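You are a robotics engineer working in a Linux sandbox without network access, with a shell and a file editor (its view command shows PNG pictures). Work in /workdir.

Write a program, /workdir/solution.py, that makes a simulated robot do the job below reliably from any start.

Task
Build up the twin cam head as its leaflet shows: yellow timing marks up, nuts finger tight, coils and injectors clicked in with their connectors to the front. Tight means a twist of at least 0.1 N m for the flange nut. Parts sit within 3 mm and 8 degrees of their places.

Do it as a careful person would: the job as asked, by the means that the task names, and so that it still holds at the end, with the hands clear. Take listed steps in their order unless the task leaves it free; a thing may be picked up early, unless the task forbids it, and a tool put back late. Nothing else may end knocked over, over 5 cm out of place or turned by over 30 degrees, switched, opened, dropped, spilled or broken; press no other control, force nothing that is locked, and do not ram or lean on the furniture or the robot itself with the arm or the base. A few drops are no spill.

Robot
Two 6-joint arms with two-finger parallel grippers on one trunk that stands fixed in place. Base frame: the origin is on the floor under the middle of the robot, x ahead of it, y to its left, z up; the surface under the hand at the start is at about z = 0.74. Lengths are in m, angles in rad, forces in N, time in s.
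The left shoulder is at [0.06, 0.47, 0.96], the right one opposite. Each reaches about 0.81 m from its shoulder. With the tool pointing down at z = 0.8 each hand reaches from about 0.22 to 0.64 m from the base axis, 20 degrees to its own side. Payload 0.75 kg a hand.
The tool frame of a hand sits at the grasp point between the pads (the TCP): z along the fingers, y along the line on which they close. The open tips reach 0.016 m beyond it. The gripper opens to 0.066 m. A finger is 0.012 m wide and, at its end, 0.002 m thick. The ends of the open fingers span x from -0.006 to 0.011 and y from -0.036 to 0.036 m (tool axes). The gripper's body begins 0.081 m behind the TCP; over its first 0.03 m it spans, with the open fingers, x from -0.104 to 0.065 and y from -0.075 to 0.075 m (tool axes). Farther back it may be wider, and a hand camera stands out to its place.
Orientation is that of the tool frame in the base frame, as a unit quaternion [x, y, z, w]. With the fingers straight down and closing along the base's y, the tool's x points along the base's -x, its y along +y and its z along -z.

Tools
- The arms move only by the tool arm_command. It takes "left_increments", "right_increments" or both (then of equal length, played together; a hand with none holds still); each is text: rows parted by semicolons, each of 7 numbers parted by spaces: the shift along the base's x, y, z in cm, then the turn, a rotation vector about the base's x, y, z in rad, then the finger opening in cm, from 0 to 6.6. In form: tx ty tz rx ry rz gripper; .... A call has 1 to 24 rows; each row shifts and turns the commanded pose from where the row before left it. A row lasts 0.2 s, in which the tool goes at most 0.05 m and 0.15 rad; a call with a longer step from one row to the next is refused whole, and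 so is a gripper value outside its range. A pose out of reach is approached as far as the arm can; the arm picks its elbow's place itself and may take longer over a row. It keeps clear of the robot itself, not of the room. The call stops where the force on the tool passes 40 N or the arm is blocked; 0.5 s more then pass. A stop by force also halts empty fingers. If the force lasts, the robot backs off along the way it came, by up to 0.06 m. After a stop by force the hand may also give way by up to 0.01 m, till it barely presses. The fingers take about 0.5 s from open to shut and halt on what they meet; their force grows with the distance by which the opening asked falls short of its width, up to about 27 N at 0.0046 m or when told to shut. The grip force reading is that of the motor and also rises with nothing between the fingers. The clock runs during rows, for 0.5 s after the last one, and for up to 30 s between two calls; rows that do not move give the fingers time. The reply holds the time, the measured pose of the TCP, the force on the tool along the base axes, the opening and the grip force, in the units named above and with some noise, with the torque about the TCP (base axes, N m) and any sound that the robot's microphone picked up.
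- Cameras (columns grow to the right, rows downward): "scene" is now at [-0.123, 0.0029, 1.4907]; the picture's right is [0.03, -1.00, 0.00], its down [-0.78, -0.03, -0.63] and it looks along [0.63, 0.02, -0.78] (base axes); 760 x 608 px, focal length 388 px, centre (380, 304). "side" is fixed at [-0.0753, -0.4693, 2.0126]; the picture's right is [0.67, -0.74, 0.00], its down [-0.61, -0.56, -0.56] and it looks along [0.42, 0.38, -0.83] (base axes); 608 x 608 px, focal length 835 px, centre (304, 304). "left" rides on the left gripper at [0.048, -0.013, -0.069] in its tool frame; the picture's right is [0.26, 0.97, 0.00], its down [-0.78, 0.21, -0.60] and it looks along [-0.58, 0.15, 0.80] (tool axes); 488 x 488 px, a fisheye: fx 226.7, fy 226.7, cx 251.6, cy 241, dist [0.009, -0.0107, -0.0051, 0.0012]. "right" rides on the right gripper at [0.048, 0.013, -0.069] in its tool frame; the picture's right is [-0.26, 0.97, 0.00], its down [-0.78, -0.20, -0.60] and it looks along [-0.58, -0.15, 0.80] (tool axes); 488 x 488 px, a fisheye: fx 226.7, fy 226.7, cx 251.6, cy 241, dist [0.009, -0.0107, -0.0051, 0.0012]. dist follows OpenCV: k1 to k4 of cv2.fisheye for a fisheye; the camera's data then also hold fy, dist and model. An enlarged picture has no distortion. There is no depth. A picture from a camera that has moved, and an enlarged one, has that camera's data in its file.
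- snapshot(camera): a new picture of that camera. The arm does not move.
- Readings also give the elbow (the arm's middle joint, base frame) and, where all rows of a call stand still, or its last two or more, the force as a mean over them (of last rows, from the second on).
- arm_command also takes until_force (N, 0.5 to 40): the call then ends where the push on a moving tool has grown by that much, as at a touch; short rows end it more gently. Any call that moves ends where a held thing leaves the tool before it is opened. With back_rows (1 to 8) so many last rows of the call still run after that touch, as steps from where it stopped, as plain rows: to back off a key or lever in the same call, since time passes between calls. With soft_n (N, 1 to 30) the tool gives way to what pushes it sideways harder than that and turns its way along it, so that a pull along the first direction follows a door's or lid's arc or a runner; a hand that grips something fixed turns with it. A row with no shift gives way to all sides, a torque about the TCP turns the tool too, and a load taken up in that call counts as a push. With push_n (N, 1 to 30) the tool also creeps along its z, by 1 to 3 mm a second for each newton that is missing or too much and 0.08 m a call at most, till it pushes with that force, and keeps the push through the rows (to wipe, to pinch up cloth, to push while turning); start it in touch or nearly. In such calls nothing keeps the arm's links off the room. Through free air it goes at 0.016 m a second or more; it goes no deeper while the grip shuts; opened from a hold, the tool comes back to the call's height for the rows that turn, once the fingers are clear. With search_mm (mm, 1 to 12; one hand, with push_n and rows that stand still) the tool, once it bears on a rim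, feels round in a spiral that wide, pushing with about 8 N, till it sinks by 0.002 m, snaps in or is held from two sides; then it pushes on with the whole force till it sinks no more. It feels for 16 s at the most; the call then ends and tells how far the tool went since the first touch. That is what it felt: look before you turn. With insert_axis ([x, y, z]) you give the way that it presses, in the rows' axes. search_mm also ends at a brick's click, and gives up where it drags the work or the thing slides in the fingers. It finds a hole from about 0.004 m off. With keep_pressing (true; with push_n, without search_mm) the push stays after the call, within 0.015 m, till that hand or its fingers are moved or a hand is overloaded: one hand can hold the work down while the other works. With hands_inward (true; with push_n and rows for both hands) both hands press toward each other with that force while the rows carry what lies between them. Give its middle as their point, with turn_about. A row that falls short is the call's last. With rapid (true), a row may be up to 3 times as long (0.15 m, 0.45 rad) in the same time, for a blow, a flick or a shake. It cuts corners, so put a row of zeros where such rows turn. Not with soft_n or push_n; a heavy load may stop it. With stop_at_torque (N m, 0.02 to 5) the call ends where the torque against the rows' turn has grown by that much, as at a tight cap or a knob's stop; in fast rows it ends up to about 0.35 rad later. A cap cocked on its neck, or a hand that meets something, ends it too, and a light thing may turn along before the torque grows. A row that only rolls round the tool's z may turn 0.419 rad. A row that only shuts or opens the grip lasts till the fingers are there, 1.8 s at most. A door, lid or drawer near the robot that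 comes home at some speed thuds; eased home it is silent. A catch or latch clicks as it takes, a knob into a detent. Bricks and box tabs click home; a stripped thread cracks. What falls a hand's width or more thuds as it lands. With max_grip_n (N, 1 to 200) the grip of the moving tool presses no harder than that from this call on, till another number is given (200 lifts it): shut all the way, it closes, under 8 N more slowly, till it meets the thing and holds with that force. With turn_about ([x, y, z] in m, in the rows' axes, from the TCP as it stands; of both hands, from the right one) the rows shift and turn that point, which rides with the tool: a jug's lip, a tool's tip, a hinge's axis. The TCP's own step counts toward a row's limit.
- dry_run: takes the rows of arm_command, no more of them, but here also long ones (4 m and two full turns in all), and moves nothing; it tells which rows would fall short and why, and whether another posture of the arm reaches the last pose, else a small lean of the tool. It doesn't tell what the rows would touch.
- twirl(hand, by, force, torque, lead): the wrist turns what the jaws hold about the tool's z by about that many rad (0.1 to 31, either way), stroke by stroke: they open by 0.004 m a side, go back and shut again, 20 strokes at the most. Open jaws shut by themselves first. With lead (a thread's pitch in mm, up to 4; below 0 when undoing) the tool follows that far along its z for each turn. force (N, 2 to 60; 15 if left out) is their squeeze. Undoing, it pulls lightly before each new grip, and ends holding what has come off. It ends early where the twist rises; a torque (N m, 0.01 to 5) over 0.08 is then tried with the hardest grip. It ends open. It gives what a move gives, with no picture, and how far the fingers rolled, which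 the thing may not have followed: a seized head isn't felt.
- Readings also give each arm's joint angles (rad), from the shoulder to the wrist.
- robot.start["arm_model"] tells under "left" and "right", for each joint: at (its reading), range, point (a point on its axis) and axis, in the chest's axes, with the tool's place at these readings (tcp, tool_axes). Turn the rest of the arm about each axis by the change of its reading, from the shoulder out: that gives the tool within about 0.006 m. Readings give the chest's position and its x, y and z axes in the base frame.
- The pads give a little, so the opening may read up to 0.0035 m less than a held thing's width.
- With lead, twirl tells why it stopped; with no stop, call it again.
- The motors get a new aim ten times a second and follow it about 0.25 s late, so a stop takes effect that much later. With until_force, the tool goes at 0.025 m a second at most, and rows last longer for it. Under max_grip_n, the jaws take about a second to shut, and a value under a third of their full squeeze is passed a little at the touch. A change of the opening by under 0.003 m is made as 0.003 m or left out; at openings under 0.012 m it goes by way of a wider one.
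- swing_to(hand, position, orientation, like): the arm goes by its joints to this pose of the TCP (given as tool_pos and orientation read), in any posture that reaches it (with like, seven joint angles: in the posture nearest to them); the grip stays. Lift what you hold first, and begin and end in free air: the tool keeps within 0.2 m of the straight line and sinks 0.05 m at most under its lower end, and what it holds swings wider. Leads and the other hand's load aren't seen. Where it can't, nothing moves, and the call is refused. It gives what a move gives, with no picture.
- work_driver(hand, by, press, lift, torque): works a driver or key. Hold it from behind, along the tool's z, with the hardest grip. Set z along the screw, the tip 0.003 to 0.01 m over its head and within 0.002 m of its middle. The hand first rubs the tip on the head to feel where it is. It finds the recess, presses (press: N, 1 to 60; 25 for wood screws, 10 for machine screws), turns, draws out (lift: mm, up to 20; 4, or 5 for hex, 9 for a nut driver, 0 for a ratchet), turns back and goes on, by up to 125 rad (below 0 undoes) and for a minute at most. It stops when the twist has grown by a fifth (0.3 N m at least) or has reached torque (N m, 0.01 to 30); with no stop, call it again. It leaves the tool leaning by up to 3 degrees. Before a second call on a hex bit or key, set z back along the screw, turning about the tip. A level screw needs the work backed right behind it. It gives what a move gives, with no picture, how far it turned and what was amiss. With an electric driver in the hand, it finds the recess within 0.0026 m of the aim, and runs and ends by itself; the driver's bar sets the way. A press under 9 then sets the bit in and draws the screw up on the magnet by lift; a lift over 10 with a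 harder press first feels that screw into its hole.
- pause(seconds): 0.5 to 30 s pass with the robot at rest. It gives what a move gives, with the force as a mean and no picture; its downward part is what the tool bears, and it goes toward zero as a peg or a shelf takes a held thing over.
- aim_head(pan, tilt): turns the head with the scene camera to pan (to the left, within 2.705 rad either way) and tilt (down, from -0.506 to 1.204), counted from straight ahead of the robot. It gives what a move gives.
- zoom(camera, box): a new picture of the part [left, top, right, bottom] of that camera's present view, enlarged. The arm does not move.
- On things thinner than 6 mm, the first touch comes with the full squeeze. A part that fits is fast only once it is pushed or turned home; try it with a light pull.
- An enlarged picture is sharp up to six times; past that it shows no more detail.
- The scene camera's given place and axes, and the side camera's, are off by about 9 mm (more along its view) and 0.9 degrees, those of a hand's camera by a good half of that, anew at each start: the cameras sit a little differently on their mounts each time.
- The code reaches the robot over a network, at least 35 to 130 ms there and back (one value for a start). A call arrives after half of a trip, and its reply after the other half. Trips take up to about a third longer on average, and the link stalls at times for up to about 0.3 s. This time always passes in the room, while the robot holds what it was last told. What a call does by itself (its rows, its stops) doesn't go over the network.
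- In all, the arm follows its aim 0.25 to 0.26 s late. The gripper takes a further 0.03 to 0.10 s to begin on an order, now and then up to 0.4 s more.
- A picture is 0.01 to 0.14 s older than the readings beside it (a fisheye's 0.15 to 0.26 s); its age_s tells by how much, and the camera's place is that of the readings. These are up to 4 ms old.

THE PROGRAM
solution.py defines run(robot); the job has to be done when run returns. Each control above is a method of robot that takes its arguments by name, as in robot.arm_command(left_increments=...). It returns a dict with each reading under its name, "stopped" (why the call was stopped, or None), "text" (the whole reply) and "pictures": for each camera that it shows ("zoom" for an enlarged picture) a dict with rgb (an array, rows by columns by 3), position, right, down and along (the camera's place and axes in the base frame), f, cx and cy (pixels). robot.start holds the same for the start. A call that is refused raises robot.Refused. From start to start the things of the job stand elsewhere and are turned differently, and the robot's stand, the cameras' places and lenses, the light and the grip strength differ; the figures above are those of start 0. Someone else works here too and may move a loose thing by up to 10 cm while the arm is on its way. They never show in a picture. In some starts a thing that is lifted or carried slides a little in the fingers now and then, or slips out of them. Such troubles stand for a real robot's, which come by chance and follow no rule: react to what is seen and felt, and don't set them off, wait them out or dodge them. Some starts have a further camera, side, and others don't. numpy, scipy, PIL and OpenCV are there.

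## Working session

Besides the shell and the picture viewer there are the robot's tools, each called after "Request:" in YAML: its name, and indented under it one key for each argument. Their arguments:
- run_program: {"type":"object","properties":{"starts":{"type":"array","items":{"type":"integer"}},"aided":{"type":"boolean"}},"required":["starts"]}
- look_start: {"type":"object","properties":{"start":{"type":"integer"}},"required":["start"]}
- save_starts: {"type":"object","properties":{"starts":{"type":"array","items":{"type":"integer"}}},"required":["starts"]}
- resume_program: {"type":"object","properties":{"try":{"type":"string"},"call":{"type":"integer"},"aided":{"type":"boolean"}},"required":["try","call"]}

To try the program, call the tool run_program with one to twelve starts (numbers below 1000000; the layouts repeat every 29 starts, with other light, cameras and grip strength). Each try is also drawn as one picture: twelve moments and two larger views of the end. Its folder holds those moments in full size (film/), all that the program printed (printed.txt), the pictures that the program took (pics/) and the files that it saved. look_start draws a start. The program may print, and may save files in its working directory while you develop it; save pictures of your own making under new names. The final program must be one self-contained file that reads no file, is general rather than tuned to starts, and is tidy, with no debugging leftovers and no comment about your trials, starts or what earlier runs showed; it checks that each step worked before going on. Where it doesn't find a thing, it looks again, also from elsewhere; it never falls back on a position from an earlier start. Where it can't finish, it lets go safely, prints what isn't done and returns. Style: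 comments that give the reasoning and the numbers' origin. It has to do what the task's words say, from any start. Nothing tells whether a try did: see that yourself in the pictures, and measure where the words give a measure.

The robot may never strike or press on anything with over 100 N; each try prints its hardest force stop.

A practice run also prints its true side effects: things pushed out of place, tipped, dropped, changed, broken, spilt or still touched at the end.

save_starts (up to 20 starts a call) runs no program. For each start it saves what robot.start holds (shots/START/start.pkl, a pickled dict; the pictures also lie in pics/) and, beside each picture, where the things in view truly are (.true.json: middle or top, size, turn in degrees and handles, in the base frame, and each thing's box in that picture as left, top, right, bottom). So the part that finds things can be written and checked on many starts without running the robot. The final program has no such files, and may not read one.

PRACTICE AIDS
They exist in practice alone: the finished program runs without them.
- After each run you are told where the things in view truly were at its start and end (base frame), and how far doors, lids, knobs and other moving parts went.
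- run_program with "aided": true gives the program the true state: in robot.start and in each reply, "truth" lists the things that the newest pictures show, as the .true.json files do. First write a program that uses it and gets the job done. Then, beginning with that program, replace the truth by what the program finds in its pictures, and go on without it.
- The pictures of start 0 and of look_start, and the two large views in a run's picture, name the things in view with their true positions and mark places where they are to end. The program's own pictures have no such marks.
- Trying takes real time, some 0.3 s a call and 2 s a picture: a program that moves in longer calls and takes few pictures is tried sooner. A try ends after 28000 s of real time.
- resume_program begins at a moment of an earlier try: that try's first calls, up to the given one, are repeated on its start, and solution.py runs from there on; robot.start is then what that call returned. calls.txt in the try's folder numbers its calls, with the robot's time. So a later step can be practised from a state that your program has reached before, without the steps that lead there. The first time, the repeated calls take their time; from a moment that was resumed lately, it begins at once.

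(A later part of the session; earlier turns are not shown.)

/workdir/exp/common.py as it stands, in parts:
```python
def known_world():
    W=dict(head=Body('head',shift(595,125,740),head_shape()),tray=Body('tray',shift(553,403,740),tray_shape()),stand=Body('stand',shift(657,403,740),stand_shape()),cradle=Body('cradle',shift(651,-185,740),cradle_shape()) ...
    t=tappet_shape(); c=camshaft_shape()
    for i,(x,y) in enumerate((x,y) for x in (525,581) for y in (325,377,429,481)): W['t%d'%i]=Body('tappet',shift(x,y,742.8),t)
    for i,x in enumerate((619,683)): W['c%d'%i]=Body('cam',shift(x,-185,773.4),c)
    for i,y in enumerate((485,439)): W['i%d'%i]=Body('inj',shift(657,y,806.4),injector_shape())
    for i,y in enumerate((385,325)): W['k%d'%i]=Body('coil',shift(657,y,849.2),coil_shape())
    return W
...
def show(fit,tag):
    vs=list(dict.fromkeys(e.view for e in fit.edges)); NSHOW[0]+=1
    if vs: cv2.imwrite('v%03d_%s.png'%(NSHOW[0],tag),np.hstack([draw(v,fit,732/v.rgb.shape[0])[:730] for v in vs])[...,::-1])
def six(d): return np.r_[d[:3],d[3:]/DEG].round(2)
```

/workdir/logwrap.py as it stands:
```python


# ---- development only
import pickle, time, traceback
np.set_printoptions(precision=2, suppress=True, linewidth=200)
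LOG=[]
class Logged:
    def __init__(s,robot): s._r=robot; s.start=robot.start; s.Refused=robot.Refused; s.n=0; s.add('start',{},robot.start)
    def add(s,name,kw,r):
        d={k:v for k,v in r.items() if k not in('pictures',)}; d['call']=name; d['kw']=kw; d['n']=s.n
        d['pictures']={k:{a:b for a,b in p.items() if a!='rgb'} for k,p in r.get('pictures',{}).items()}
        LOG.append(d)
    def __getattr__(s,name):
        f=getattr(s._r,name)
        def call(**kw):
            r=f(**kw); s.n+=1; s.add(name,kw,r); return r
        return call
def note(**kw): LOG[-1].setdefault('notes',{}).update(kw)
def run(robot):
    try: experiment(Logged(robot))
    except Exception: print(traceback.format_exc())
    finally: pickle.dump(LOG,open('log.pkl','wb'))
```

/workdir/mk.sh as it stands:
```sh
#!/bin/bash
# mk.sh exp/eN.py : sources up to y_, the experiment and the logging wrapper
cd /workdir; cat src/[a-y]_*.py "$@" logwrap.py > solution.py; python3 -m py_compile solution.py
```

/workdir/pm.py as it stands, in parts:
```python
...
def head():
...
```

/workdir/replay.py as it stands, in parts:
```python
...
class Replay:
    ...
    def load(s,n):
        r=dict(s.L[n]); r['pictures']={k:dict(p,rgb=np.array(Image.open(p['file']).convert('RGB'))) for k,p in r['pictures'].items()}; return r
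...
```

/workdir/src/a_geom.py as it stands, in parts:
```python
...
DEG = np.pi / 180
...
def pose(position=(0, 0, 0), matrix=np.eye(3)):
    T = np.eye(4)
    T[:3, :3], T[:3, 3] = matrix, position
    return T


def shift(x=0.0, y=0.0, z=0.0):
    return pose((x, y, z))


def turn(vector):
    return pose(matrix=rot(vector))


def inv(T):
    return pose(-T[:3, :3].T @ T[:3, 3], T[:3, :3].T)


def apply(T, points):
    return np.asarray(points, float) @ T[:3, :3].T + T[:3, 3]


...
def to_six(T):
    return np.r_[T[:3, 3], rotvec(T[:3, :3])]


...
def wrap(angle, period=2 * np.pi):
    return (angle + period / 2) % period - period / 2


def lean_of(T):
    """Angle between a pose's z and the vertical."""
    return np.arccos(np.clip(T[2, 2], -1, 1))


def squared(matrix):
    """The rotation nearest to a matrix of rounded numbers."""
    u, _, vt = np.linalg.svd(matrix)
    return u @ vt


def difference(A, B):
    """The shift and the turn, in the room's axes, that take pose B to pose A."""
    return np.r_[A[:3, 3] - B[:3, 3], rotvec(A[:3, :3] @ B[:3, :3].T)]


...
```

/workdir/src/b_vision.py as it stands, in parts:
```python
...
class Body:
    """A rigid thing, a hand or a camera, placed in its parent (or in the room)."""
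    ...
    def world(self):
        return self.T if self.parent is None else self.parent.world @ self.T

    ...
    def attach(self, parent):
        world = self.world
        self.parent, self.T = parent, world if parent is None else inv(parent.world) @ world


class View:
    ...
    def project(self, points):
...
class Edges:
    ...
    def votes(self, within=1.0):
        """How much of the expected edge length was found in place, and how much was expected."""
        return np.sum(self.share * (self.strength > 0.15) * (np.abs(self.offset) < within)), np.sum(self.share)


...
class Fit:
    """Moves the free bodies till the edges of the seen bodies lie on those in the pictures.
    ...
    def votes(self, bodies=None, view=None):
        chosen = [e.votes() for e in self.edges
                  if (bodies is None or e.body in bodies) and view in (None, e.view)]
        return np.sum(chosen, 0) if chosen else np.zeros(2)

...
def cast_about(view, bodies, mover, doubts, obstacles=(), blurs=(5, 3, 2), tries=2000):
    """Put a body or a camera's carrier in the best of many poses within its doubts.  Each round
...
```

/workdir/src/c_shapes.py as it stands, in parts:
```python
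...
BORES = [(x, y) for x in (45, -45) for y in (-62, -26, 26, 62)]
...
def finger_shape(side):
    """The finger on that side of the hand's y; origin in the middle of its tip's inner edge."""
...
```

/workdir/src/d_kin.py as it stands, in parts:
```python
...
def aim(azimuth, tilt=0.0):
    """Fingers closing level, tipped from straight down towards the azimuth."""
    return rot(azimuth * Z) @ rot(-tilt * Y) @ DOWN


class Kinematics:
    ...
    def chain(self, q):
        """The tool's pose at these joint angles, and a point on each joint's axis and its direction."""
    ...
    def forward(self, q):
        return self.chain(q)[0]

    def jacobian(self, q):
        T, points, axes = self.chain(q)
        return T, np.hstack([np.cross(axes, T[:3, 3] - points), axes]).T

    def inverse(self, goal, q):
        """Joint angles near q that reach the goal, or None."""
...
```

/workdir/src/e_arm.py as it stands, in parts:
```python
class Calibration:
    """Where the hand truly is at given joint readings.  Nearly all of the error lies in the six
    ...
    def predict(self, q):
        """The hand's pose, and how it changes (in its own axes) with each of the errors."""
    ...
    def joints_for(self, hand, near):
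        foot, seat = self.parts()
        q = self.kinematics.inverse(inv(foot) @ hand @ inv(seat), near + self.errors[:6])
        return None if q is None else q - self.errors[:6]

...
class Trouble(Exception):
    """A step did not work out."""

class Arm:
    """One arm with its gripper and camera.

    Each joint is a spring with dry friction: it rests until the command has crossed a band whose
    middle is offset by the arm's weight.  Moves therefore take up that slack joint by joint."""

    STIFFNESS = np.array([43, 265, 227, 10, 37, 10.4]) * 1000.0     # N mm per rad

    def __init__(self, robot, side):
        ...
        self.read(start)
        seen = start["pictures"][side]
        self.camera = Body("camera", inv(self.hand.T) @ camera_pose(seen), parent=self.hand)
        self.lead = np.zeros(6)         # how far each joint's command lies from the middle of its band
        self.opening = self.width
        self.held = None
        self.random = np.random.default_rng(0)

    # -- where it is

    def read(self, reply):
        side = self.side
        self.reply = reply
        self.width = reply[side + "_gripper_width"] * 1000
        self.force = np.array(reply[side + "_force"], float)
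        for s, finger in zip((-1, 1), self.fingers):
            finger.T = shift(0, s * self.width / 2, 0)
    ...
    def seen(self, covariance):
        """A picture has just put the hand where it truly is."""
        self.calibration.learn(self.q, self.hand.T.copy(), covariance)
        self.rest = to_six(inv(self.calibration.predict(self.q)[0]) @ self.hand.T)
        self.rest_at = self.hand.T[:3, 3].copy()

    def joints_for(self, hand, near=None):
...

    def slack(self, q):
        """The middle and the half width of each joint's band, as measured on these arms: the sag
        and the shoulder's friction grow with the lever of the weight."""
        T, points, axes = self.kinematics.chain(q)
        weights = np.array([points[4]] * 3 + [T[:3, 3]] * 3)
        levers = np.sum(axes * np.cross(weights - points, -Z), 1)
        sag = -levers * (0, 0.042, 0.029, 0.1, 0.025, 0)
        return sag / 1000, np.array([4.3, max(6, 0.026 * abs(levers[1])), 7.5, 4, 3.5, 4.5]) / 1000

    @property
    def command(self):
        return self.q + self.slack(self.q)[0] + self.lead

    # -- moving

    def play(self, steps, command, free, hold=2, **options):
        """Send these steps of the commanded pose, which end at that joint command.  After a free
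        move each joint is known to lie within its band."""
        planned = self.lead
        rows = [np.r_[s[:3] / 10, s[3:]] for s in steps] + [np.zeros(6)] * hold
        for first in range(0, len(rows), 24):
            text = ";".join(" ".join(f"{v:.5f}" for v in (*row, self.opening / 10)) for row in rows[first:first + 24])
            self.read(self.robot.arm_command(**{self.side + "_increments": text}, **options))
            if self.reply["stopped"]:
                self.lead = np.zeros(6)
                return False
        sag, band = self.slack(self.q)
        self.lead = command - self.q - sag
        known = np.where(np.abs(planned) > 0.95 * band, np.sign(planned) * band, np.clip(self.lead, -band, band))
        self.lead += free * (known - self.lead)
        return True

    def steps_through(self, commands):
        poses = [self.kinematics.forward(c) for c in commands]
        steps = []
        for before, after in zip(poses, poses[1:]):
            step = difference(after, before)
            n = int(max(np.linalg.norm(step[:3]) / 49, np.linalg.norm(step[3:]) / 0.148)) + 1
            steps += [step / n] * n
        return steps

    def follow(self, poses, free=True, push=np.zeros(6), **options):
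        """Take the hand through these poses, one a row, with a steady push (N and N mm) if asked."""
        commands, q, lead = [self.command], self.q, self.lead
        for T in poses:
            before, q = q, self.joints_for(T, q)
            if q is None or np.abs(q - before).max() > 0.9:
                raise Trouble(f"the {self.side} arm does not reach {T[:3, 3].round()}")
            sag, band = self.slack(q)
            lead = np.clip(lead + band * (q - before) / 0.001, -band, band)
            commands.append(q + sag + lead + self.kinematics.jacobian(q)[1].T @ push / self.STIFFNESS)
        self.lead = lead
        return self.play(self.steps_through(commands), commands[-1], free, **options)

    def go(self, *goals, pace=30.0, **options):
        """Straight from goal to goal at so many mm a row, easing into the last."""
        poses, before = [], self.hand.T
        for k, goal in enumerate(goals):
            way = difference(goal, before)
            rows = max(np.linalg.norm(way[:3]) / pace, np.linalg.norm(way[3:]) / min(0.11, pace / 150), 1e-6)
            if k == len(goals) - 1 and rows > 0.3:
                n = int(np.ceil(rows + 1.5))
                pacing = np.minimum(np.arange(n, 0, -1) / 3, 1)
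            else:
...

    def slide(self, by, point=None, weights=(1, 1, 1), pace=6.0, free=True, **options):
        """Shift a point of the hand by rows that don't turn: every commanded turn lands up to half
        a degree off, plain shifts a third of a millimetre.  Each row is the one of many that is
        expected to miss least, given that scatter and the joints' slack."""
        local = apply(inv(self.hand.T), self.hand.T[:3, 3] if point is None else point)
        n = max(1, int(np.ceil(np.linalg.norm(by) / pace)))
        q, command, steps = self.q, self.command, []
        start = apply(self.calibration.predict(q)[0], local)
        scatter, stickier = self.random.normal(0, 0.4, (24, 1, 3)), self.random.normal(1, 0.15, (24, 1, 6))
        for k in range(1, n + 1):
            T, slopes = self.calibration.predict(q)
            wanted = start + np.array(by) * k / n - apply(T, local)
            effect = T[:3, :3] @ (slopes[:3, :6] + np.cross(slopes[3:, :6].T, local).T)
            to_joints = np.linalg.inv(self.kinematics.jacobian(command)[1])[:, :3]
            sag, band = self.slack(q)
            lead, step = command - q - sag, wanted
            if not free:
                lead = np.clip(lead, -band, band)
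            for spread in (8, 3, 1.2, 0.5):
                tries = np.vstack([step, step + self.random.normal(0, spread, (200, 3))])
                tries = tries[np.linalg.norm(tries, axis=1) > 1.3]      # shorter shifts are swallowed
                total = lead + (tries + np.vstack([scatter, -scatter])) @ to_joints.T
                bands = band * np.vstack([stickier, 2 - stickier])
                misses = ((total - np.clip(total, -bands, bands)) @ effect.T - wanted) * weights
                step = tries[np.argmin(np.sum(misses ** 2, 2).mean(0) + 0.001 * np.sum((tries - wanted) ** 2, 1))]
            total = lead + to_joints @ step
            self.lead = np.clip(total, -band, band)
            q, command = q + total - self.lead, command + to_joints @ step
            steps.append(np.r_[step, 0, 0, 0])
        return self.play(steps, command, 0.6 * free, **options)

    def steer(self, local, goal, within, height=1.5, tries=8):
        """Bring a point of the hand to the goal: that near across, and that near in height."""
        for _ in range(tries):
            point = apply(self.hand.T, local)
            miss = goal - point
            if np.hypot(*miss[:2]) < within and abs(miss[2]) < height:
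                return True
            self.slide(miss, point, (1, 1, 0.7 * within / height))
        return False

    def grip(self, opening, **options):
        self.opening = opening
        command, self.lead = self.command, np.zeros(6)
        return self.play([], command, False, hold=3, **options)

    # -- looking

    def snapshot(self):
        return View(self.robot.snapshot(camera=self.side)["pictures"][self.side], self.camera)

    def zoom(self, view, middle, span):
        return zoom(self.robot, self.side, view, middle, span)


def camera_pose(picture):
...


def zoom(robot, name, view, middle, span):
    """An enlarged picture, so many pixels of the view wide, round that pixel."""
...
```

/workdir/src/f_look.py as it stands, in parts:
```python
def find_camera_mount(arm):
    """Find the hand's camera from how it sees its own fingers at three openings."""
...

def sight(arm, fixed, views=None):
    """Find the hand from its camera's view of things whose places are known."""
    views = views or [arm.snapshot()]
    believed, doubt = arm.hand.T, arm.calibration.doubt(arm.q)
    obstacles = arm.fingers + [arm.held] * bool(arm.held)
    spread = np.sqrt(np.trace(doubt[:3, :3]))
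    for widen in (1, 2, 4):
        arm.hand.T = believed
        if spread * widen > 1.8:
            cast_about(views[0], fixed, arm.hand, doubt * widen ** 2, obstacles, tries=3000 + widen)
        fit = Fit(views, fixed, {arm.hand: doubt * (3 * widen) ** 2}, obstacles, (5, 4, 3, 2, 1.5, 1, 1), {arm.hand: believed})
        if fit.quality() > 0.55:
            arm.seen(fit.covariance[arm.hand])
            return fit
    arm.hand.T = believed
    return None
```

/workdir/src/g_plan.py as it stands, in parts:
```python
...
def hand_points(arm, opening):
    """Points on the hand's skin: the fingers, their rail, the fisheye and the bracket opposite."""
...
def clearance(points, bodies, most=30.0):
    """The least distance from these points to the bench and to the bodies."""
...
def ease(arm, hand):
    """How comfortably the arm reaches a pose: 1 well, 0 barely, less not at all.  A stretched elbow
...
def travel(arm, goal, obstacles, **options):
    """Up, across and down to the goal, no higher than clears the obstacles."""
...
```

```bash
cd /workdir && python3 - <<'EOF'
import re
s=open('src/e_arm.py').read()
a=s.index('class Arm:'); b=s.index('    # -- looking')
new='''class Drive:
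    """The command of an arm's joints, and where it leaves them.

    Each joint is a spring with dry friction: it rests until its command has crossed a band whose
    middle is offset by the arm's weight.  The numbers come from a few hundred small test moves."""

    STIFFNESS = np.array([43, 265, 227, 10, 37, 10.4]) * 1000.0     # N mm per rad
    # The sag per mm of lever of the elbow, the wrist and the tool; the friction grows with it.
    SAG = np.array([[0, 13.7, 0, 0, 0, 0], [0, 24, 24.7, 0, 0, 0], [0, 12.3, 12.7, 0, 17, 0]]) * 1e-6
    BAND, GROWTH = np.array([4.6, 1.4, 4.7, 1.7, 1.4, 5]) / 1000, np.array([0, 0.565, 0.33, 0, 0.4, 0])
    # Every shift lands a little off.  So does every turn, and that error stays till the next turn.
    SHIFT_SCATTER, TURN_SCATTER = 0.35, 0.003

    def __init__(self, kinematics, q):
        self.kinematics, self.load = kinematics, 0.0
        self.stray, self.scale = np.zeros(3), np.ones(6)
        self.covariance = np.diag(np.r_[np.zeros(9), 0.2, 0.05, 0.1, 0.2, 0.2, 0.1] ** 2)      # command, stray, scale
        self.lose(q)

    def slack(self, q):
        """The middle and the half width of each joint's band."""
        T, points, axes = self.kinematics.chain(q)
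        levers = [np.sum(axes * np.cross(p - points, -Z), 1) for p in (points[2], points[4], T[:3, 3])]
        sag = -np.sum(self.SAG * levers, 0) - self.load * levers[2] / self.STIFFNESS
        return sag, (self.BAND + self.GROWTH * np.abs(sag)) * self.scale

    def to_joints(self, q):
        return np.linalg.inv(self.kinematics.jacobian(q)[1])

    def lead(self, q):
        """How far each joint's command lies from the middle of its band."""
        return self.command + self.to_joints(q)[:, 3:] @ self.stray - q - self.slack(q)[0]

    def forget(self, part, covariance):
        self.covariance[part], self.covariance[:, part] = 0, 0
        self.covariance[part, part] = covariance

    def lose(self, q):
        """The robot has changed the command by itself."""
        sag, band = self.slack(q)
        self.command = q + sag
        self.forget(slice(6), np.diag((2 * band + 0.005) ** 2))

    def sent(self, command, turned):
        self.covariance[:6, :6] += np.diag(0.0002 ** 2 + (0.003 * (command - self.command)) ** 2)
        self.command = command
        if turned:
            self.stray = np.zeros(3)
            self.forget(slice(6, 9), np.eye(3) * self.TURN_SCATTER ** 2)

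    def learn(self, q, ways):
        """In free air every joint rests within its band, and one that has just crept along a known
        way (1 or -1) rests at its edge."""
        band, to_joints, lead = self.slack(q)[1], self.to_joints(q), self.lead(q)
        ways = np.where((ways == 0) & (np.abs(lead) > band), np.sign(lead), ways)
        used = np.flatnonzero(ways)
        slopes = np.hstack([np.eye(6), to_joints[:, 3:], -np.diag(ways * band / self.scale)])[used]
        noise = self.SHIFT_SCATTER ** 2 * to_joints[used, :3] @ to_joints[used, :3].T + 0.001 ** 2 * np.eye(len(used))
        gain = self.covariance @ slopes.T @ np.linalg.inv(slopes @ self.covariance @ slopes.T + noise)
        change = gain @ (ways * band - lead)[used]
        self.covariance -= gain @ slopes @ self.covariance
        self.command, self.stray = self.command + change[:6], self.stray + change[6:9]
        self.scale = np.clip(self.scale + change[9:], 0.6, 1.5)


class Arm:
    """One arm with its gripper and camera."""

    def __init__(self, robot, side):
        self.robot, self.side, start = robot, side, robot.start
        chest = pose(np.array(start["chest position"]) * 1000, squared(np.array(start["chest axes"]).T))
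        self.kinematics = Kinematics(start["arm_model"][side], chest)
        self.calibration = Calibration(self.kinematics)
        self.hand = Body("hand", np.eye(4))
        self.fingers = [Body("finger", np.eye(4), finger_shape(s), self.hand) for s in (-1, 1)]
        self.rest, self.rest_at = np.zeros(6), np.zeros(3)
        self.read(start)
        self.drive = Drive(self.kinematics, self.q)
        seen = start["pictures"][side]
        self.camera = Body("camera", inv(self.hand.T) @ camera_pose(seen), parent=self.hand)
        self.opening = self.width
        self.held = None
        self.random = np.random.default_rng(0)

'''
old=s[a:b]
w0=old.index('    # -- where it is'); w1=old.index('    def slack(self, q):')
new+=old[w0:w1]+'''    # -- moving

    def play(self, steps, command, hold=2, **options):
        """Send these steps of the commanded pose, which end at that command of the joints."""
        rows = [np.r_[s[:3] / 10, s[3:]] for s in steps] + [np.zeros(6)] * hold
        for first in range(0, len(rows), 24):
            text = ";".join(" ".join(f"{v:.5f}" for v in (*row, self.opening / 10)) for row in rows[first:first + 24])
            self.read(self.robot.arm_command(**{self.side + "_increments": text}, **options))
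            if self.reply["stopped"]:
                self.drive.lose(self.q)
                return False
        self.drive.sent(command, np.abs(rows)[:, 3:].sum() > 0.01)
        return True

    def steps_through(self, commands):
        poses = [self.kinematics.forward(c) for c in commands]
        steps = []
        for before, after in zip(poses, poses[1:]):
            step = difference(after, before)
            n = int(max(np.linalg.norm(step[:3]) / 49, np.linalg.norm(step[3:]) / 0.148)) + 1
            steps += [step / n] * n
        return steps

    def follow(self, poses, free=True, push=np.zeros(6), **options):
        """Take the hand through these poses, one a row, with a steady push (N and N mm) if asked.
        Each joint's slack is taken up as it sets off or turns back."""
        drive, path = self.drive, [self.q]
        commands, lead = [drive.command], drive.lead(self.q)
        for T in poses:
            q = self.joints_for(T, path[-1])
            if q is None or np.abs(q - path[-1]).max() > 0.9:
                raise Trouble(f"the {self.side} arm does not reach {T[:3, 3].round()}")
            sag, band = drive.slack(q)
            lead = np.clip(np.clip(lead, -band, band) + band * (q - path[-1]) / 0.001, -band, band)
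            commands.append(q + sag + lead + self.kinematics.jacobian(q)[1].T @ push / drive.STIFFNESS)
            path.append(q)
        done = self.play(self.steps_through(commands), commands[-1], **options)
        if done and free:       # a fast joint overshoots its edge
            gentle = np.abs(np.diff(path, axis=0)).max() < 0.03
            drive.learn(self.q, np.sign(lead) * (gentle & (np.sign(lead) * (self.q - path[0]) > 0.003) & (np.abs(lead) >= band)))
        return done

'''
g0=old.index('    def go('); g1=old.index('    def slide(')
new+=old[g0:g1]+'''    def slide(self, by, point=None, weights=(1, 1, 1), pace=6.0, free=True, **options):
        """Shift a point of the hand by rows that don't turn, as they land the most precisely.  Each
        row is the one of many that is expected to miss least, given the scatter and the slack."""
        drive = self.drive
        local = apply(inv(self.hand.T), self.hand.T[:3, 3] if point is None else point)
        n = max(1, int(np.ceil(np.linalg.norm(by) / pace)))
        q, before, command, lead, steps = self.q, self.q, drive.command, drive.lead(self.q), []
        start = apply(self.calibration.predict(q)[0], local)
        band, to_joints = drive.slack(q)[1], drive.to_joints(q)
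        draws = self.random.normal(size=(24, 18))
        errors = draws[:, :15] @ np.linalg.cholesky(drive.covariance + 1e-12 * np.eye(15)).T
        scatter = errors[:, :6] + errors[:, 6:9] @ to_joints[:, 3:].T + drive.SHIFT_SCATTER * draws[:, 15:] @ to_joints[:, :3].T
        scatter = np.vstack([scatter, -scatter])[:, None]
        for k in range(1, n + 1):
            T, slopes = self.calibration.predict(q)
            wanted = step = start + np.array(by) * k / n - apply(T, local)
            effect = T[:3, :3] @ (slopes[:3, :6] + np.cross(slopes[3:, :6].T, local).T)
            to_joints = drive.to_joints(command)[:, :3]
            for spread in (8, 3, 1.2, 0.5):
                tries = np.vstack([step, step + self.random.normal(0, spread, (200, 3))])
                total = lead + scatter + tries @ to_joints.T
                misses = ((total - np.clip(total, -band, band)) @ effect.T - wanted) * weights
                step = tries[np.argmin(np.sum(misses ** 2, 2).mean(0) + 0.001 * np.sum((tries - wanted) ** 2, 1))]
            total = lead + to_joints @ step
            lead = np.clip(total, -band, band)
            q = q + total - lead
            command = self.kinematics.inverse(shift(*step) @ self.kinematics.forward(command), command)
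            if command is None:
                raise Trouble(f"the {self.side} arm is at the end of its reach")
            steps.append(np.r_[step, 0, 0, 0])
        done = self.play(steps, command, **options)
        if done and free:
            drive.learn(self.q, np.sign(self.q - before) * (np.abs(self.q - before) > 0.002))
        return done

'''
t0=old.index('    def steer(')
t1=old.index('    def grip(')
new+=old[t0:t1]+'''    def grip(self, opening, **options):
        self.opening = opening
        return self.play([], self.drive.command, hold=3, **options)

'''
open('src/e_arm.py','w').write(s[:a]+new+s[b:])
EOF
cat dev.py | head -30; cat > an10.py <<'EOF'
from dev import *
class Fake: pass
for run in ('runs/012_start0','runs/012_start2'):
  for side in ('left','right'):
    L=pickle.load(open(run+'/log.pkl','rb')); rb=Fake(); rb.start=L[0]; A=Arm(rb,side); K=A.kinematics; D=A.drive; errs=[]; k=0
    for r in L[1:]:
        if r['call']=='swing_to' and r['kw']['hand']==side:
            A.read(r); D.lose(A.q); k=0; skip=True
        if r['call']=='arm_command':
            w=np.array([float(v) for v in r['kw'][side+'_increments'].split(';')[0].split()]); q0=A.q
            c=K.inverse(shift(*w[:3]*10)@K.forward(D.command),D.command); D.sent(c,False)
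            lead=D.lead(q0); band=D.slack(q0)[1]; p=q0+lead-np.clip(lead,-band,band); lead=D.lead(p); p=p+lead-np.clip(lead,-band,band)
            A.read(r); errs.append(np.r_[k,K.forward(A.q)[:3,3]-K.forward(p)[:3,3]]); k+=1
            D.learn(A.q,np.sign(A.q-q0)*(np.abs(A.q-q0)>0.002))
    e=np.array(errs); print(run,side,*[np.sqrt((e[(e[:,0]>=a)&(e[:,0]<b),1:]**2).mean(0)) for a,b in((0,1),(1,2),(2,4),(4,40))],D.scale)
EOF
python3 an10.py
```

```text
import glob, json, pickle, os, sys
import numpy as np
from PIL import Image
np.set_printoptions(precision=2, suppress=True, linewidth=220)
for _f in sorted(glob.glob('/workdir/src/[a-y]_*.py')):
    exec(compile(open(_f).read(), _f, 'exec'))
def loadpic(path):
    d=json.load(open(path.replace('.png','.json'))); d['rgb']=np.array(Image.open(path).convert('RGB')); return d
def picpose(p):
    M=np.array([p['right'],p['down'],p['along']],float).T
    u,_,vt=np.linalg.svd(M); return pose(np.array(p['position'])*1000,u@vt)
def draw(view,bodies,obstacles=(),scale=2,crop=None,fit=None):
    im=cv2.resize(view.rgb,None,fx=scale,fy=scale,interpolation=cv2.INTER_CUBIC)
    es=[e for e in fit.edges if e.view is view] if fit else [Edges(view,b,list(bodies)+list(obstacles)) for b in bodies]
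    for e in es:
        if not len(e.rows): continue
        e.match(1.0)
        for p,a,o,s in zip(e.pixels,e.along,e.offset,e.strength):
            c=(0,255,0) if abs(o)<1 and s>0.15 else (255,0,255)
            p1=((p+0.5-a*1.2)*scale-0.5)*16; p2=((p+0.5+a*1.2)*scale-0.5)*16
            cv2.line(im,tuple(np.round(p1).astype(int)),tuple(np.round(p2).astype(int)),c,1,cv2.LINE_AA,4)
    if crop is not None: im=im[int(crop[1]*scale):int(crop[3]*scale),int(crop[0]*scale):int(crop[2]*scale)]
    return im
def rectify(view,T,us,vs,res=0.25,grid=10):
    """plane = T's xy; picture right = +x, up = +y"""
    U,V=np.meshgrid(np.arange(us[0],us[1],res),np.arange(vs[1],vs[0],-res))
    P=apply(T,np.stack([U,V,0*U],-1)); px=view.project(P).astype(np.float32)
    im=cv2.remap(view.rgb,px,None,cv2.INTER_CUBIC)
    ov=im.copy()
    for u in np.arange(np.ceil(us[0]/grid)*grid,us[1],grid):
runs/012_start0 left [1.65 1.34 3.02] [0.74 0.38 2.36] [0.72 0.58 3.32] [0.6  0.55 1.37] [0.92 0.98 1.06 0.97 1.08 0.98]
runs/012_start0 right [1.65 1.13 3.69] [1.73 0.26 2.76] [0.97 0.49 1.47] [0.53 0.56 1.05] [1.33 0.97 1.02 1.27 0.79 1.02]
runs/012_start2 left [1.61 1.26 2.87] [0.44 0.44 1.17] [1.12 0.7  3.62] [0.61 0.53 1.61] [1.13 0.83 0.75 0.99 0.77 0.97]
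runs/012_start2 right [1.28 1.88 4.91] [1.41 0.41 2.02] [0.6  0.46 1.54] [0.44 0.5  1.  ] [0.91 0.98 0.92 1.02 0.98 1.06]
```

```bash
cd /workdir && cat runs/011_start0/calls.txt | tail -5 | cut -c1-200; ls runs/011_start0 runs/011_start0/pics | head -50; python3 -c "
import json,glob
f=sorted(glob.glob('shots/0/*.true.json')+glob.glob('shots/0/pics/*scene.true.json'))
print(f)
d=json.load(open(f[0])); 
for t in (d if isinstance(d,list) else d['things']): print(t)
" | cut -c1-260 | head -30
```

```text
33 45.7 s arm_command
34 47.1 s arm_command
35 51.6 s arm_command
36 51.7 s snapshot
37 51.8 s zoom
runs/011_start0:
calls.txt
film
film.png
log.pkl
pics
printed.txt
solution.py
v001_t4.png

runs/011_start0/pics:
000_left.json
000_left.png
000_right.json
000_right.png
000_scene.json
000_scene.png
000_side.json
000_side.png
005_zoom.json
005_zoom.png
007_zoom.json
007_zoom.png
009_zoom.json
009_zoom.png
012_zoom.json
012_zoom.png
014_zoom.json
014_zoom.png
016_zoom.json
016_zoom.png
020_left.json
020_left.png
023_left.json
023_left.png
025_left.json
025_left.png
028_left.json
028_left.png
044_left.json
044_left.png
045_zoom.json
045_zoom.png
['shots/0/pics/000_scene.true.json']
{'name': 'bucket tappet', 'centre': [0.525, 0.325, 0.755], 'size': [0.027, 0.027, 0.024], 'yaw': -90.0, 'tilt': 0, 'foot_top_z': [0.743, 0.767], 'box': [252, 276, 265, 290]}
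{'name': 'bucket tappet', 'centre': [0.525, 0.377, 0.755], 'size': [0.027, 0.027, 0.024], 'yaw': -90.0, 'tilt': 0, 'foot_top_z': [0.743, 0.767], 'box': [231, 276, 245, 290]}
{'name': 'bucket tappet', 'centre': [0.525, 0.429, 0.755], 'size': [0.027, 0.027, 0.024], 'yaw': -90.0, 'tilt': 0, 'foot_top_z': [0.743, 0.767], 'box': [210, 275, 224, 289]}
{'name': 'bucket tappet', 'centre': [0.525, 0.481, 0.755], 'size': [0.027, 0.027, 0.024], 'yaw': -90.0, 'tilt': 0, 'foot_top_z': [0.743, 0.767], 'box': [190, 275, 204, 289]}
{'name': 'bucket tappet', 'centre': [0.581, 0.325, 0.755], 'size': [0.027, 0.027, 0.024], 'yaw': -90.0, 'tilt': 0, 'foot_top_z': [0.743, 0.767], 'box': [257, 261, 269, 274]}
{'name': 'bucket tappet', 'centre': [0.581, 0.377, 0.755], 'size': [0.027, 0.027, 0.024], 'yaw': -90.0, 'tilt': 0, 'foot_top_z': [0.743, 0.767], 'box': [237, 260, 250, 274]}
{'name': 'bucket tappet', 'centre': [0.581, 0.429, 0.755], 'size': [0.027, 0.027, 0.024], 'yaw': -90.0, 'tilt': 0, 'foot_top_z': [0.743, 0.767], 'box': [217, 260, 230, 273]}
{'name': 'bucket tappet', 'centre': [0.581, 0.481, 0.755], 'size': [0.027, 0.027, 0.024], 'yaw': -90.0, 'tilt': 0, 'foot_top_z': [0.743, 0.767], 'box': [197, 259, 211, 273]}
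{'name': 'blue banded camshaft', 'centre': [0.619, -0.18, 0.773], 'size': [0.254, 0.057, 0.057], 'yaw': -90.0, 'tilt': 0, 'foot_top_z': [0.745, 0.802], 'box': [407, 246, 504, 267]}
{'name': 'red banded camshaft', 'centre': [0.683, -0.18, 0.773], 'size': [0.254, 0.057, 0.057], 'yaw': -90.0, 'tilt': 0, 'foot_top_z': [0.745, 0.802]}
{'name': 'bearing bridge', 'centre': [0.46, -0.064, 0.749], 'size': [0.018, 0.16, 0.018], 'yaw': -8.0, 'tilt': 0, 'foot_top_z': [0.74, 0.758], 'box': [379, 300, 446, 318]}
{'name': 'bearing bridge', 'centre': [0.545, -0.1, 0.749], 'size': [0.018, 0.16, 0.018], 'yaw': 2.0, 'tilt': 0, 'foot_top_z': [0.74, 0.758], 'box': [394, 278, 457, 288]}
{'name': 'flange nut', 'centre': [0.435, -0.249, 0.746], 'size': [0.017, 0.017, 0.013], 'yaw': -79.0, 'tilt': 0, 'foot_top_z': [0.74, 0.753], 'box': [486, 316, 493, 324]}
{'name': 'flange nut', 'centre': [0.452, -0.297, 0.746], 'size': [0.017, 0.017, 0.013], 'yaw': -50.0, 'tilt': 0, 'foot_top_z': [0.74, 0.753], 'box': [504, 311, 512, 319]}
{'name': 'flange nut', 'centre': [0.5, -0.233, 0.746], 'size': [0.017, 0.017, 0.013], 'yaw': -56.0, 'tilt': 0, 'foot_top_z': [0.74, 0.753], 'box': [475, 295, 483, 303]}
{'name': 'flange nut', 'centre': [0.385, -0.308, 0.746], 'size': [0.017, 0.017, 0.013], 'yaw': -127.0, 'tilt': 0, 'foot_top_z': [0.74, 0.753], 'box': [514, 334, 522, 342]}
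```

View /workdir/start0/pics/000_side.png

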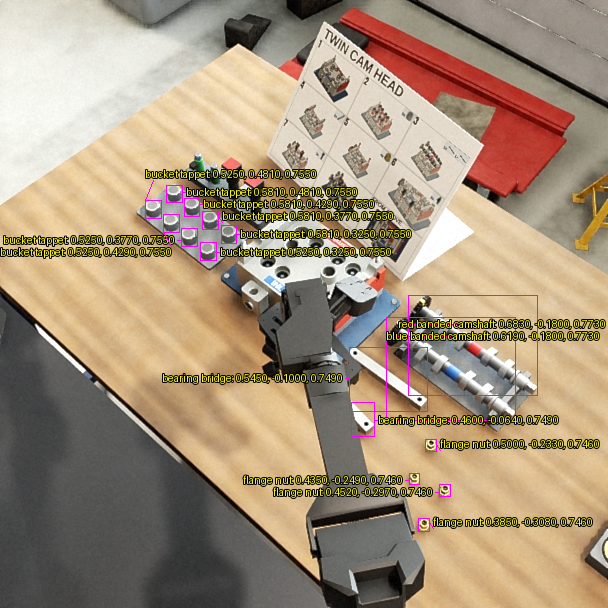

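```bash
cd /workdir && grep -n "^class \|^    def " src/e_arm.py
```

```text
3:class Calibration:
14:    def __init__(self, kinematics):
19:    def parts(self):
23:    def predict(self, q):
34:    def joints_for(self, hand, near):
39:    def doubt(self, q):
43:    def learn(self, q, hand, covariance):
58:class Trouble(Exception):
62:class Drive:
75:    def __init__(self, kinematics, q):
81:    def slack(self, q):
88:    def to_joints(self, q):
91:    def lead(self, q):
95:    def forget(self, part, covariance):
99:    def lose(self, q):
105:    def sent(self, command, turned):
112:    def learn(self, q, ways):
127:class Arm:
130:    def __init__(self, robot, side):
148:    def read(self, reply):
164:    def rest_near(self, T):
168:    def seen(self, covariance):
174:    def joints_for(self, hand, near=None):
179:    def play(self, steps, command, hold=2, **options):
191:    def steps_through(self, commands):
200:    def follow(self, poses, free=True, push=np.zeros(6), **options):
219:    def go(self, *goals, pace=30.0, **options):
234:    def slide(self, by, point=None, weights=(1, 1, 1), pace=6.0, free=True, **options):
269:    def steer(self, local, goal, within, height=1.5, tries=8):
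279:    def grip(self, opening, **options):
285:    def snapshot(self):
288:    def zoom(self, view, middle, span):
```

```bash
cd /workdir && cat > src/h_cell.py <<'EOF'


# ---------------------------------------------------------------- handling

class Part(Body):
    """A loose thing.  `turns` are the turns about its z that leave it looking the same."""

    def __init__(self, name, T, shape, turns=(0,)):
        super().__init__(name, T, shape)
        self.turns = [turn(Z * angle) for angle in turns]
        points = shape.rows[:, :3]
        self.middle = (points.min(0) + points.max(0)) / 2
        self.reach = np.linalg.norm(points - self.middle, axis=1).max()


def hold(point, tilt, azimuth=0.0):
    """The hand's pose with the lowest spot of its pads at that point."""
    return pose(point, aim(azimuth, tilt)) @ shift(x=-4 * np.clip(tilt / (25 * DEG), -1, 1))


class Cell:
    """The two arms and all that is known to stand on the bench."""

    def __init__(self, robot):
        self.robot = robot
        self.left, self.right = Arm(robot, "left"), Arm(robot, "right")
        self.things = []        # everything that a hand must keep clear of
        self.marks = []         # those of them whose places are sure enough to steer by

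    def others(self, *parts):
        return [b for b in self.things if b not in parts and b.parent is None]

    # -- choosing poses

    def merit(self, arm, hand, opening, obstacles, rise=30):
        """1 for a pose that is easy to reach and has 4 mm of room, less for a worse one."""
        away = hand[:3, 3] - arm.kinematics.shoulder
        askew = abs(wrap(np.arctan2(away[1], away[0]) - np.arctan2(-hand[0, 1], hand[1, 1])))
        if askew > 100 * DEG:
            return -9.0
        least = min(ease(arm, hand), ease(arm, shift(z=rise) @ hand))
        if least > 0:
            least = min(least, clearance(apply(hand, hand_points(arm, opening)), obstacles, 4) / 4)
        return least - 0.1 * askew

    def best_turn(self, arm, part, T, grasp, opening, **options):
        """The best of the ways to have the part at T in this grasp, and its merit."""
        near = [b for b in self.others(part) if np.linalg.norm(b.T[:3, 3] - T[:3, 3]) < 330]
        merits = [self.merit(arm, T @ S @ grasp, opening, near, **options) for S in part.turns]
        return T @ part.turns[np.argmax(merits)], max(merits)

    def best_grasp(self, arm, part, seat, grasps, opening):
        """The grasp that serves best both where the part is and where it goes; earlier ones are preferred."""
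        merits = [min(self.best_turn(arm, part, T, grasp, opening)[1] for T in (part.T, seat)) - 0.02 * k
                  for k, grasp in enumerate(grasps)]
        note(merits=merits)
        return grasps[np.argmax(merits)]

    # -- looking

    def look(self, arm, part, doubts, span=None):
        """Find the hand and the part anew in the hand's pictures.  Returns how well the part shows."""
        marks = [b for b in self.marks if b is not part]
        wide = arm.snapshot()
        sighted = sight(arm, marks, wide)
        middle = apply(part.world, part.middle)
        if span is None:
            span = 2 * wide.f * (part.reach + 22) / np.linalg.norm(middle - arm.camera.world[:3, 3])
        views = [wide] + ([arm.zoom(wide, wide.project(middle), span)] if span < 300 else [])
        obstacles, believed = arm.fingers + self.others(), part.T
        cast_about(views[-1], [part], part, doubts, obstacles, blurs=(6, 4, 2), tries=1200)
        fit = Fit(views, marks * bool(sighted) + [part], {arm.hand: arm.calibration.doubt(arm.q) * 4, part: doubts},
                  obstacles, (4, 3, 2, 1.5, 1, 1), {part: believed})
        show(fit, part.name)
        quality = fit.quality([part])
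        print('  look', part.name, 'marks', sighted and round(fit.quality(marks), 2), 'part %.2f' % quality, six(to_six(inv(believed) @ part.T)))
        arm.seen(fit.covariance[arm.hand] if sighted else None)
        return quality

    # -- picking and placing

    def pick(self, arm, part, grasp, opening, width, doubts):
        """Take the part in this grasp; `width` is what the fingers must then span."""
        part.T = self.best_turn(arm, part, part.T, grasp, opening)[0]
        arm.opening = opening
        travel(arm, shift(z=part.reach ** 0.5 + 22) @ part.T @ grasp, self.others())
        if self.look(arm, part, doubts) < 0.45:
            raise Trouble(f"the {part.name} is not where it was")
        goal = part.T @ grasp
        arm.go(shift(z=14) @ goal, pace=8)
        arm.steer(np.zeros(3), goal[:3, 3] + 13 * Z, 1.2, 4)
        arm.slide(goal[:3, 3] + 0.7 * Z - arm.hand.T[:3, 3])
        arm.steer(np.zeros(3), goal[:3, 3], 1.2, 1.2, tries=4)
        print('  at', six(difference(arm.hand.T, goal)))
        arm.grip(0)
        print('  grip', arm.width, six(difference(arm.hand.T, goal)))
        if not width - 3.5 < arm.width < width + 1.5:
            arm.grip(opening)
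            raise Trouble(f"the fingers missed the {part.name}")
        part.attach(arm.hand)
        part.T[1, 3] -= apply(part.T, grasp[:3, 3])[1]      # the fingers centre what they hold
        arm.held = part
        arm.go(shift(z=25) @ arm.hand.T, pace=10)

    def release(self, arm, opening):
        part, arm.held = arm.held, None
        part.attach(None)
        arm.grip(opening)
EOF
python3 - <<'EOF'
s=open('src/f_look.py').read()
a=s.index('def sight(')
s=s[:a]+'''def sight(arm, marks, view):
    """Find the hand from its camera's view of things whose places are known."""
    believed, doubt = arm.hand.T, arm.calibration.doubt(arm.q)
    obstacles = arm.fingers + [arm.held] * bool(arm.held)
    if Fit([view], marks, {}, obstacles, (1,)).votes()[1] < 60:     # too little of them is in view
        return None
    spread = np.sqrt(np.trace(doubt[:3, :3]))
    for widen in (1, 2, 4):
        arm.hand.T = believed
        if spread * widen > 1.8:
            cast_about(view, marks, arm.hand, doubt * widen ** 2, obstacles, tries=3000 + widen)
        fit = Fit([view], marks, {arm.hand: doubt * (3 * widen) ** 2}, obstacles, (5, 4, 3, 2, 1.5, 1, 1), {arm.hand: believed})
        if fit.quality() > 0.55:
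            return fit
    arm.hand.T = believed
    return None
'''
open('src/f_look.py','w').write(s)
s=open('src/e_arm.py').read()
s=s.replace('''        self.calibration.learn(self.q, self.hand.T.copy(), covariance)
''','''        if covariance is not None:
            self.calibration.learn(self.q, self.hand.T.copy(), covariance)
''')
open('src/e_arm.py','w').write(s)
EOF
cat >> logwrap.py <<'EOF'
class _P(pickle.Pickler):
    def persistent_id(s,o):
        if isinstance(o,Logged): return 'robot'
        if isinstance(o,type) and globals().get(o.__name__) is o and o.__module__==__name__: return 'class '+o.__name__
    def reducer_override(s,o):
        if type(o).__module__==__name__ and not isinstance(o,(type,Logged)) and hasattr(o,'__dict__') and not callable(o): return (object.__new__,(type(o),),o.__dict__)
        return NotImplemented
def checkpoint(cell,name):
    with open('ck_%s.pkl'%name,'wb') as f: _P(f).dump((cell,cell.robot.n))
    print('== checkpoint',name,'call',cell.robot.n,'t',max(a.reply['t'] for a in (cell.left,cell.right)))
def restore(robot,path):
    class U(pickle.Unpickler):
        def persistent_load(s,p): return robot if p=='robot' else globals()[p[6:]]
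    cell,robot.n=U(open(path,'rb')).load(); return cell
EOF
cat >> exp/common.py <<'EOF'
def known_cell(robot):
    c=Cell(robot); W=known_world(); c.W=W
    for k,b in list(W.items()):
        if b.name in('tappet',): W[k]=Part('tappet',b.T,b.shape,np.arange(24)*15*DEG)
        elif b.name in('cam','inj','coil'): W[k]=Part(b.name,b.T,b.shape)
    c.things=list(W.values()); c.marks=list(W.values()); c.head=W['head']
    L,R=c.left,c.right
    R.go(pose((300,-400,930),aim(15*DEG))); L.go(pose((330,300,930),aim(-30*DEG)))
    for a in (L,R): find_camera_mount(a)
    for a,ps in ((L,(((450,330,930),-20,15),((530,220,930),-30,35),((600,150,930),-45,45))),(R,(((420,-250,930),20,20),((520,-100,930),45,35),((540,-250,900),15,25)))):
        a.opening=36
        for p,az,tilt in ps:
            a.go(pose(p,aim(az*DEG,tilt*DEG))); b=a.hand.T; f=sight(a,c.marks,a.snapshot())
            print('sight',f and round(f.quality(),2),six(difference(a.hand.T,b)))
            if f: a.seen(f.covariance[a.hand])
    R.go(pose((300,-400,930),aim(15*DEG)))
    return c
def truth_of(arm,name,near):
    tr=[t for t in arm.robot.snapshot(camera=arm.side).get('truth',[]) if name in t['name']]
    if not tr: return None
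    t=min(tr,key=lambda t:np.linalg.norm(np.array(t['centre'])*1000-near)); return np.array(t['centre'])*1000-near,t['tilt'],t['yaw']
EOF
cat > exp/e8.py <<'EOF'
def experiment(robot):
    c=known_cell(robot); W=c.W; L=c.left; head=c.head
    checkpoint(c,'cal')
    order=['t4','t5','t6','t7','t0','t1','t2','t3']
    offs=[(0,0),(0,0),(0.8,0),(0,1.2),(-1.6,0),(0,-2.2),(2.5,0),(0,0)]
    for (bx,by),name,off in zip(BORES,order,offs):
        t=W[name]; seat=head.T@shift(bx,by,74); c.marks.remove(t)
        t0=time.process_time()
        grasp=c.best_grasp(L,t,seat,[hold((0,0,14),tilt) for tilt in np.arange(10,46,5)*DEG],34)
        print(name,'tilt %.0f'%(180-lean_of(grasp)/DEG),np.round(LOG[-1]['notes']['merits'],2),'cpu %.1f'%(time.process_time()-t0))
        c.pick(L,t,grasp,38,27.9,[1.5,1.5,.3,.005,.005,.001])
        seat=c.best_turn(L,t,seat,inv(t.T),34)[0]
        travel(L,shift(z=22)@seat@inv(t.T),c.others()); print('  travel miss',six(difference(t.world,shift(z=22)@seat)))
        c.look(L,t,[1,1,1,.04,.04,.001])
        L.go(shift(z=16)@seat@inv(t.T),pace=8); print('  go miss',six(difference(t.world,shift(z=16)@seat)))
        n=robot.n; ok=L.steer(t.T[:3,3],seat[:3,3]+(*off,13),0.5,1.3); print('  steer',ok,robot.n-n,six(difference(t.world,seat)))
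        for k in range(4):
            L.slide((0,0,-3.5),t.world[:3,3],free=False); print('   down',t.world[:3,3]-seat[:3,3],L.force)
            if k==2 and t.world[2,3]-seat[2,3]>7.5:
                L.play([],L.drive.command,push_n=8,search_mm=4,insert_axis=[0,0,-1]); L.drive.lose(L.q); print('   search',t.world[:3,3]-seat[:3,3],L.force,L.reply['text'][-300:]); break
        c.release(L,35); L.go(shift(z=25)@L.hand.T,pace=10); t.T=seat@shift(z=-4)
        c.look(L,t,[.3,.3,4,.01,.01,.001]); print('  in',t.T[:3,3]-seat[:3,3]); c.marks.append(t)
    L.go(shift(z=60,x=-40)@L.hand.T)
    checkpoint(c,'tappets')
EOF
./mk.sh exp/common.py exp/e8.py
```

```text
(no output)
```

Request:
run_program:
  starts: [0]

```text
start 0: the program ran to its end; ended at 415 s after 248 calls; force stops 0; side effects: none; picture: runs/013_start0/film.png
truly, at the start (base frame, m): bucket tappet middle [0.525, 0.325, 0.755], turned -90.0 degrees; bucket tappet middle [0.525, 0.377, 0.755], turned -90.0 degrees; bucket tappet middle [0.525, 0.429, 0.755], turned -90.0 degrees; bucket tappet middle [0.525, 0.481, 0.755], turned -90.0 degrees; bucket tappet middle [0.581, 0.325, 0.755], turned -90.0 degrees; bucket tappet middle [0.581, 0.377, 0.755], turned -90.0 degrees; bucket tappet middle [0.581, 0.429, 0.755], turned -90.0 degrees; bucket tappet middle [0.581, 0.481, 0.755], turned -90.0 degrees; blue banded camshaft middle [0.619, -0.18, 0.773], turned -90.0 degrees; red banded camshaft middle [0.683, -0.18, 0.773], turned -90.0 degrees; bearing bridge middle [0.46, -0.064, 0.749], turned -8.0 degrees; bearing bridge middle [0.545, -0.1, 0.749], turned 2.0 degrees; flange nut middle [0.435, -0.249, 0.746], turned -79.0 degrees; flange nut middle [0.452, -0.297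, 0.746], turned -50.0 degrees; flange nut middle [0.5, -0.233, 0.746], turned -56.0 degrees; flange nut middle [0.385, -0.308, 0.746], turned -127.0 degrees
truly, at the end (base frame, m): bucket tappet middle [0.55, 0.063, 0.823], turned -89.0 degrees; bucket tappet middle [0.547, 0.1, 0.831], turned -162.0 degrees; bucket tappet middle [0.548, 0.151, 0.831], turned -119.0 degrees; bucket tappet middle [0.55, 0.187, 0.823], turned -180.0 degrees; bucket tappet middle [0.64, 0.063, 0.823], turned -75.0 degrees; bucket tappet middle [0.64, 0.099, 0.823], turned -106.0 degrees; bucket tappet middle [0.651, 0.146, 0.836], turned -149.0 degrees; bucket tappet middle [0.64, 0.187, 0.823], turned -104.0 degrees; blue banded camshaft middle [0.619, -0.18, 0.773], turned -90.0 degrees; red banded camshaft middle [0.683, -0.18, 0.773], turned -90.0 degrees; bearing bridge middle [0.46, -0.064, 0.749], turned -8.0 degrees; bearing bridge middle [0.545, -0.1, 0.749], turned 2.0 degrees; flange nut middle [0.435, -0.249, 0.746], turned -79.0 degrees; flange nut middle [0.452, -0.297, 0.746], turned -50.0 degrees; flange nut middle [0.5, -0.233, 0.746], turned -56.0 degrees; flange nut middle [0.385, -0.308, 0.746], turned -127.0 degrees
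-0.  ]
  go miss [-1.37  0.07 -1.05  0.19  0.32 -0.45]
  steer True 7 [-0.2  -1.94 13.56 -0.23 -0.5  -0.81]
   down [-0.05 -1.83 10.52] [-7.8  6.   1. ]
   down [ 1.83 -3.41  9.85] [ 6.  -4.8  4. ]
   down [ 3.15 -3.46 10.15] [-9.9  7.   2.1]
   search [ 6.73 -4.03  9.71] [ 8.9 -6.   8. ] bow: [0.0341, -0.4769, 1.2651]
left joints allow a turn about the tool's z of: [2.793, -3.316]
the left tool went since the first touch: [0.0004, 0.0016, -0.0006]
chest position: [-0.0, 0.0, 0.9601]
chest axes: [[1.0, 0.0, 0.0001], [0.0, 1.0, 0.0], [-0.0001, 0.0, 1.0]]
head pan, tilt: [0.035, 0.892]
  look tappet marks 0.62 part 0.17 [ 0.04 -0.01  5.6   0.13  0.01  0.  ]
  in [ 0.02 -0.03  1.6 ]
t2 tilt 10 [0.91 0.87 0.86 0.87 0.84 0.77 0.72 0.68] cpu 0.8
  look tappet marks 0.9 part 0.80 [-0.16  0.03 -0.02 -0.06  0.13 -0.  ]
  at [ 0.42 -0.7   0.37 -0.1  -0.21 -0.51]
  grip 26.4 [-0.04 -0.58  0.28  0.01 -0.07 -0.6 ]
  travel miss [-0.09 -2.25  1.36 -0.25 -0.2  -0.23]
  look tappet marks 0.66 part 0.52 [ 0.21 -0.02 -0.26 -1.13  1.12 -0.  ]
  go miss [ 1.03  0.36 -0.67 -0.1  -0.14 -0.05]
  steer True 4 [ 2.58  0.11 13.26 -0.42 -0.58 -0.11]
   down [ 2.68 -0.12  9.79] [ 7.7 -5.4  0.2]
   down [ 1.3  -0.31  7.11] [ 5.  -4.9  4.9]
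   down [ 1.3  -0.23  7.  ] [ 6.  -4.2  6. ]
   down [ 1.33 -0.35  6.97] [-8.5  5.9  6. ]
  look tappet marks 0.7 part 0.43 [-0.53 -1.32  7.16  1.42 -1.04  0.  ]
  in [-1.12 -0.88  3.16]
t3 tilt 10 [ 0.84  0.77  0.71  0.73  0.69  0.65  0.48 -0.01] cpu 0.7
  look tappet marks 0.88 part 0.71 [-0.15  0.32 -0.02 -0.09  0.15 -0.  ]
  at [ 0.11 -0.18  0.24  0.27 -0.28  0.02]
  grip 26.4 [-0.03 -1.06  0.24 -0.05 -0.27  0.1 ]
  travel miss [ 0.77 -1.44  0.41 -0.01  0.    0.08]
  look tappet marks 0.59 part 0.69 [ 0.23 -0.05 -0.15 -0.42  1.7   0.  ]
  go miss [-0.35  1.44 -0.76  0.21  0.26 -0.19]
  steer False 8 [-0.11  0.65 14.27  0.13  0.06 -0.17]
   down [ 1.49  0.21 13.48] [ 9.  -4.2 -1.2]
   down [ 1.67 -0.1  10.73] [ 3.4 -2.3  0.8]
   down [ 1.86 -0.24  8.63] [ 4.6 -2.   3.3]
   search [-0.06 -0.21 -3.47] [ 8.8 -3.6  2.6] st touch: [-0.0014, -0.0001, -0.0117]
chest position: [-0.0, 0.0, 0.9601]
chest axes: [[1.0, 0.0, 0.0001], [0.0, 1.0, 0.0], [-0.0001, 0.0, 1.0]]
head pan, tilt: [0.035, 0.892]
stopped in row 2 (left hand): it sank and bears again, or is held from two sides; the commanded pose is now the measured one
  look tappet marks 0.62 part 0.72 [ 0.01 -0.13  0.88 -0.04  0.1  -0.  ]
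  in [-0.13 -0.01 -3.12]
== checkpoint tappets call 248 t 415.4
```

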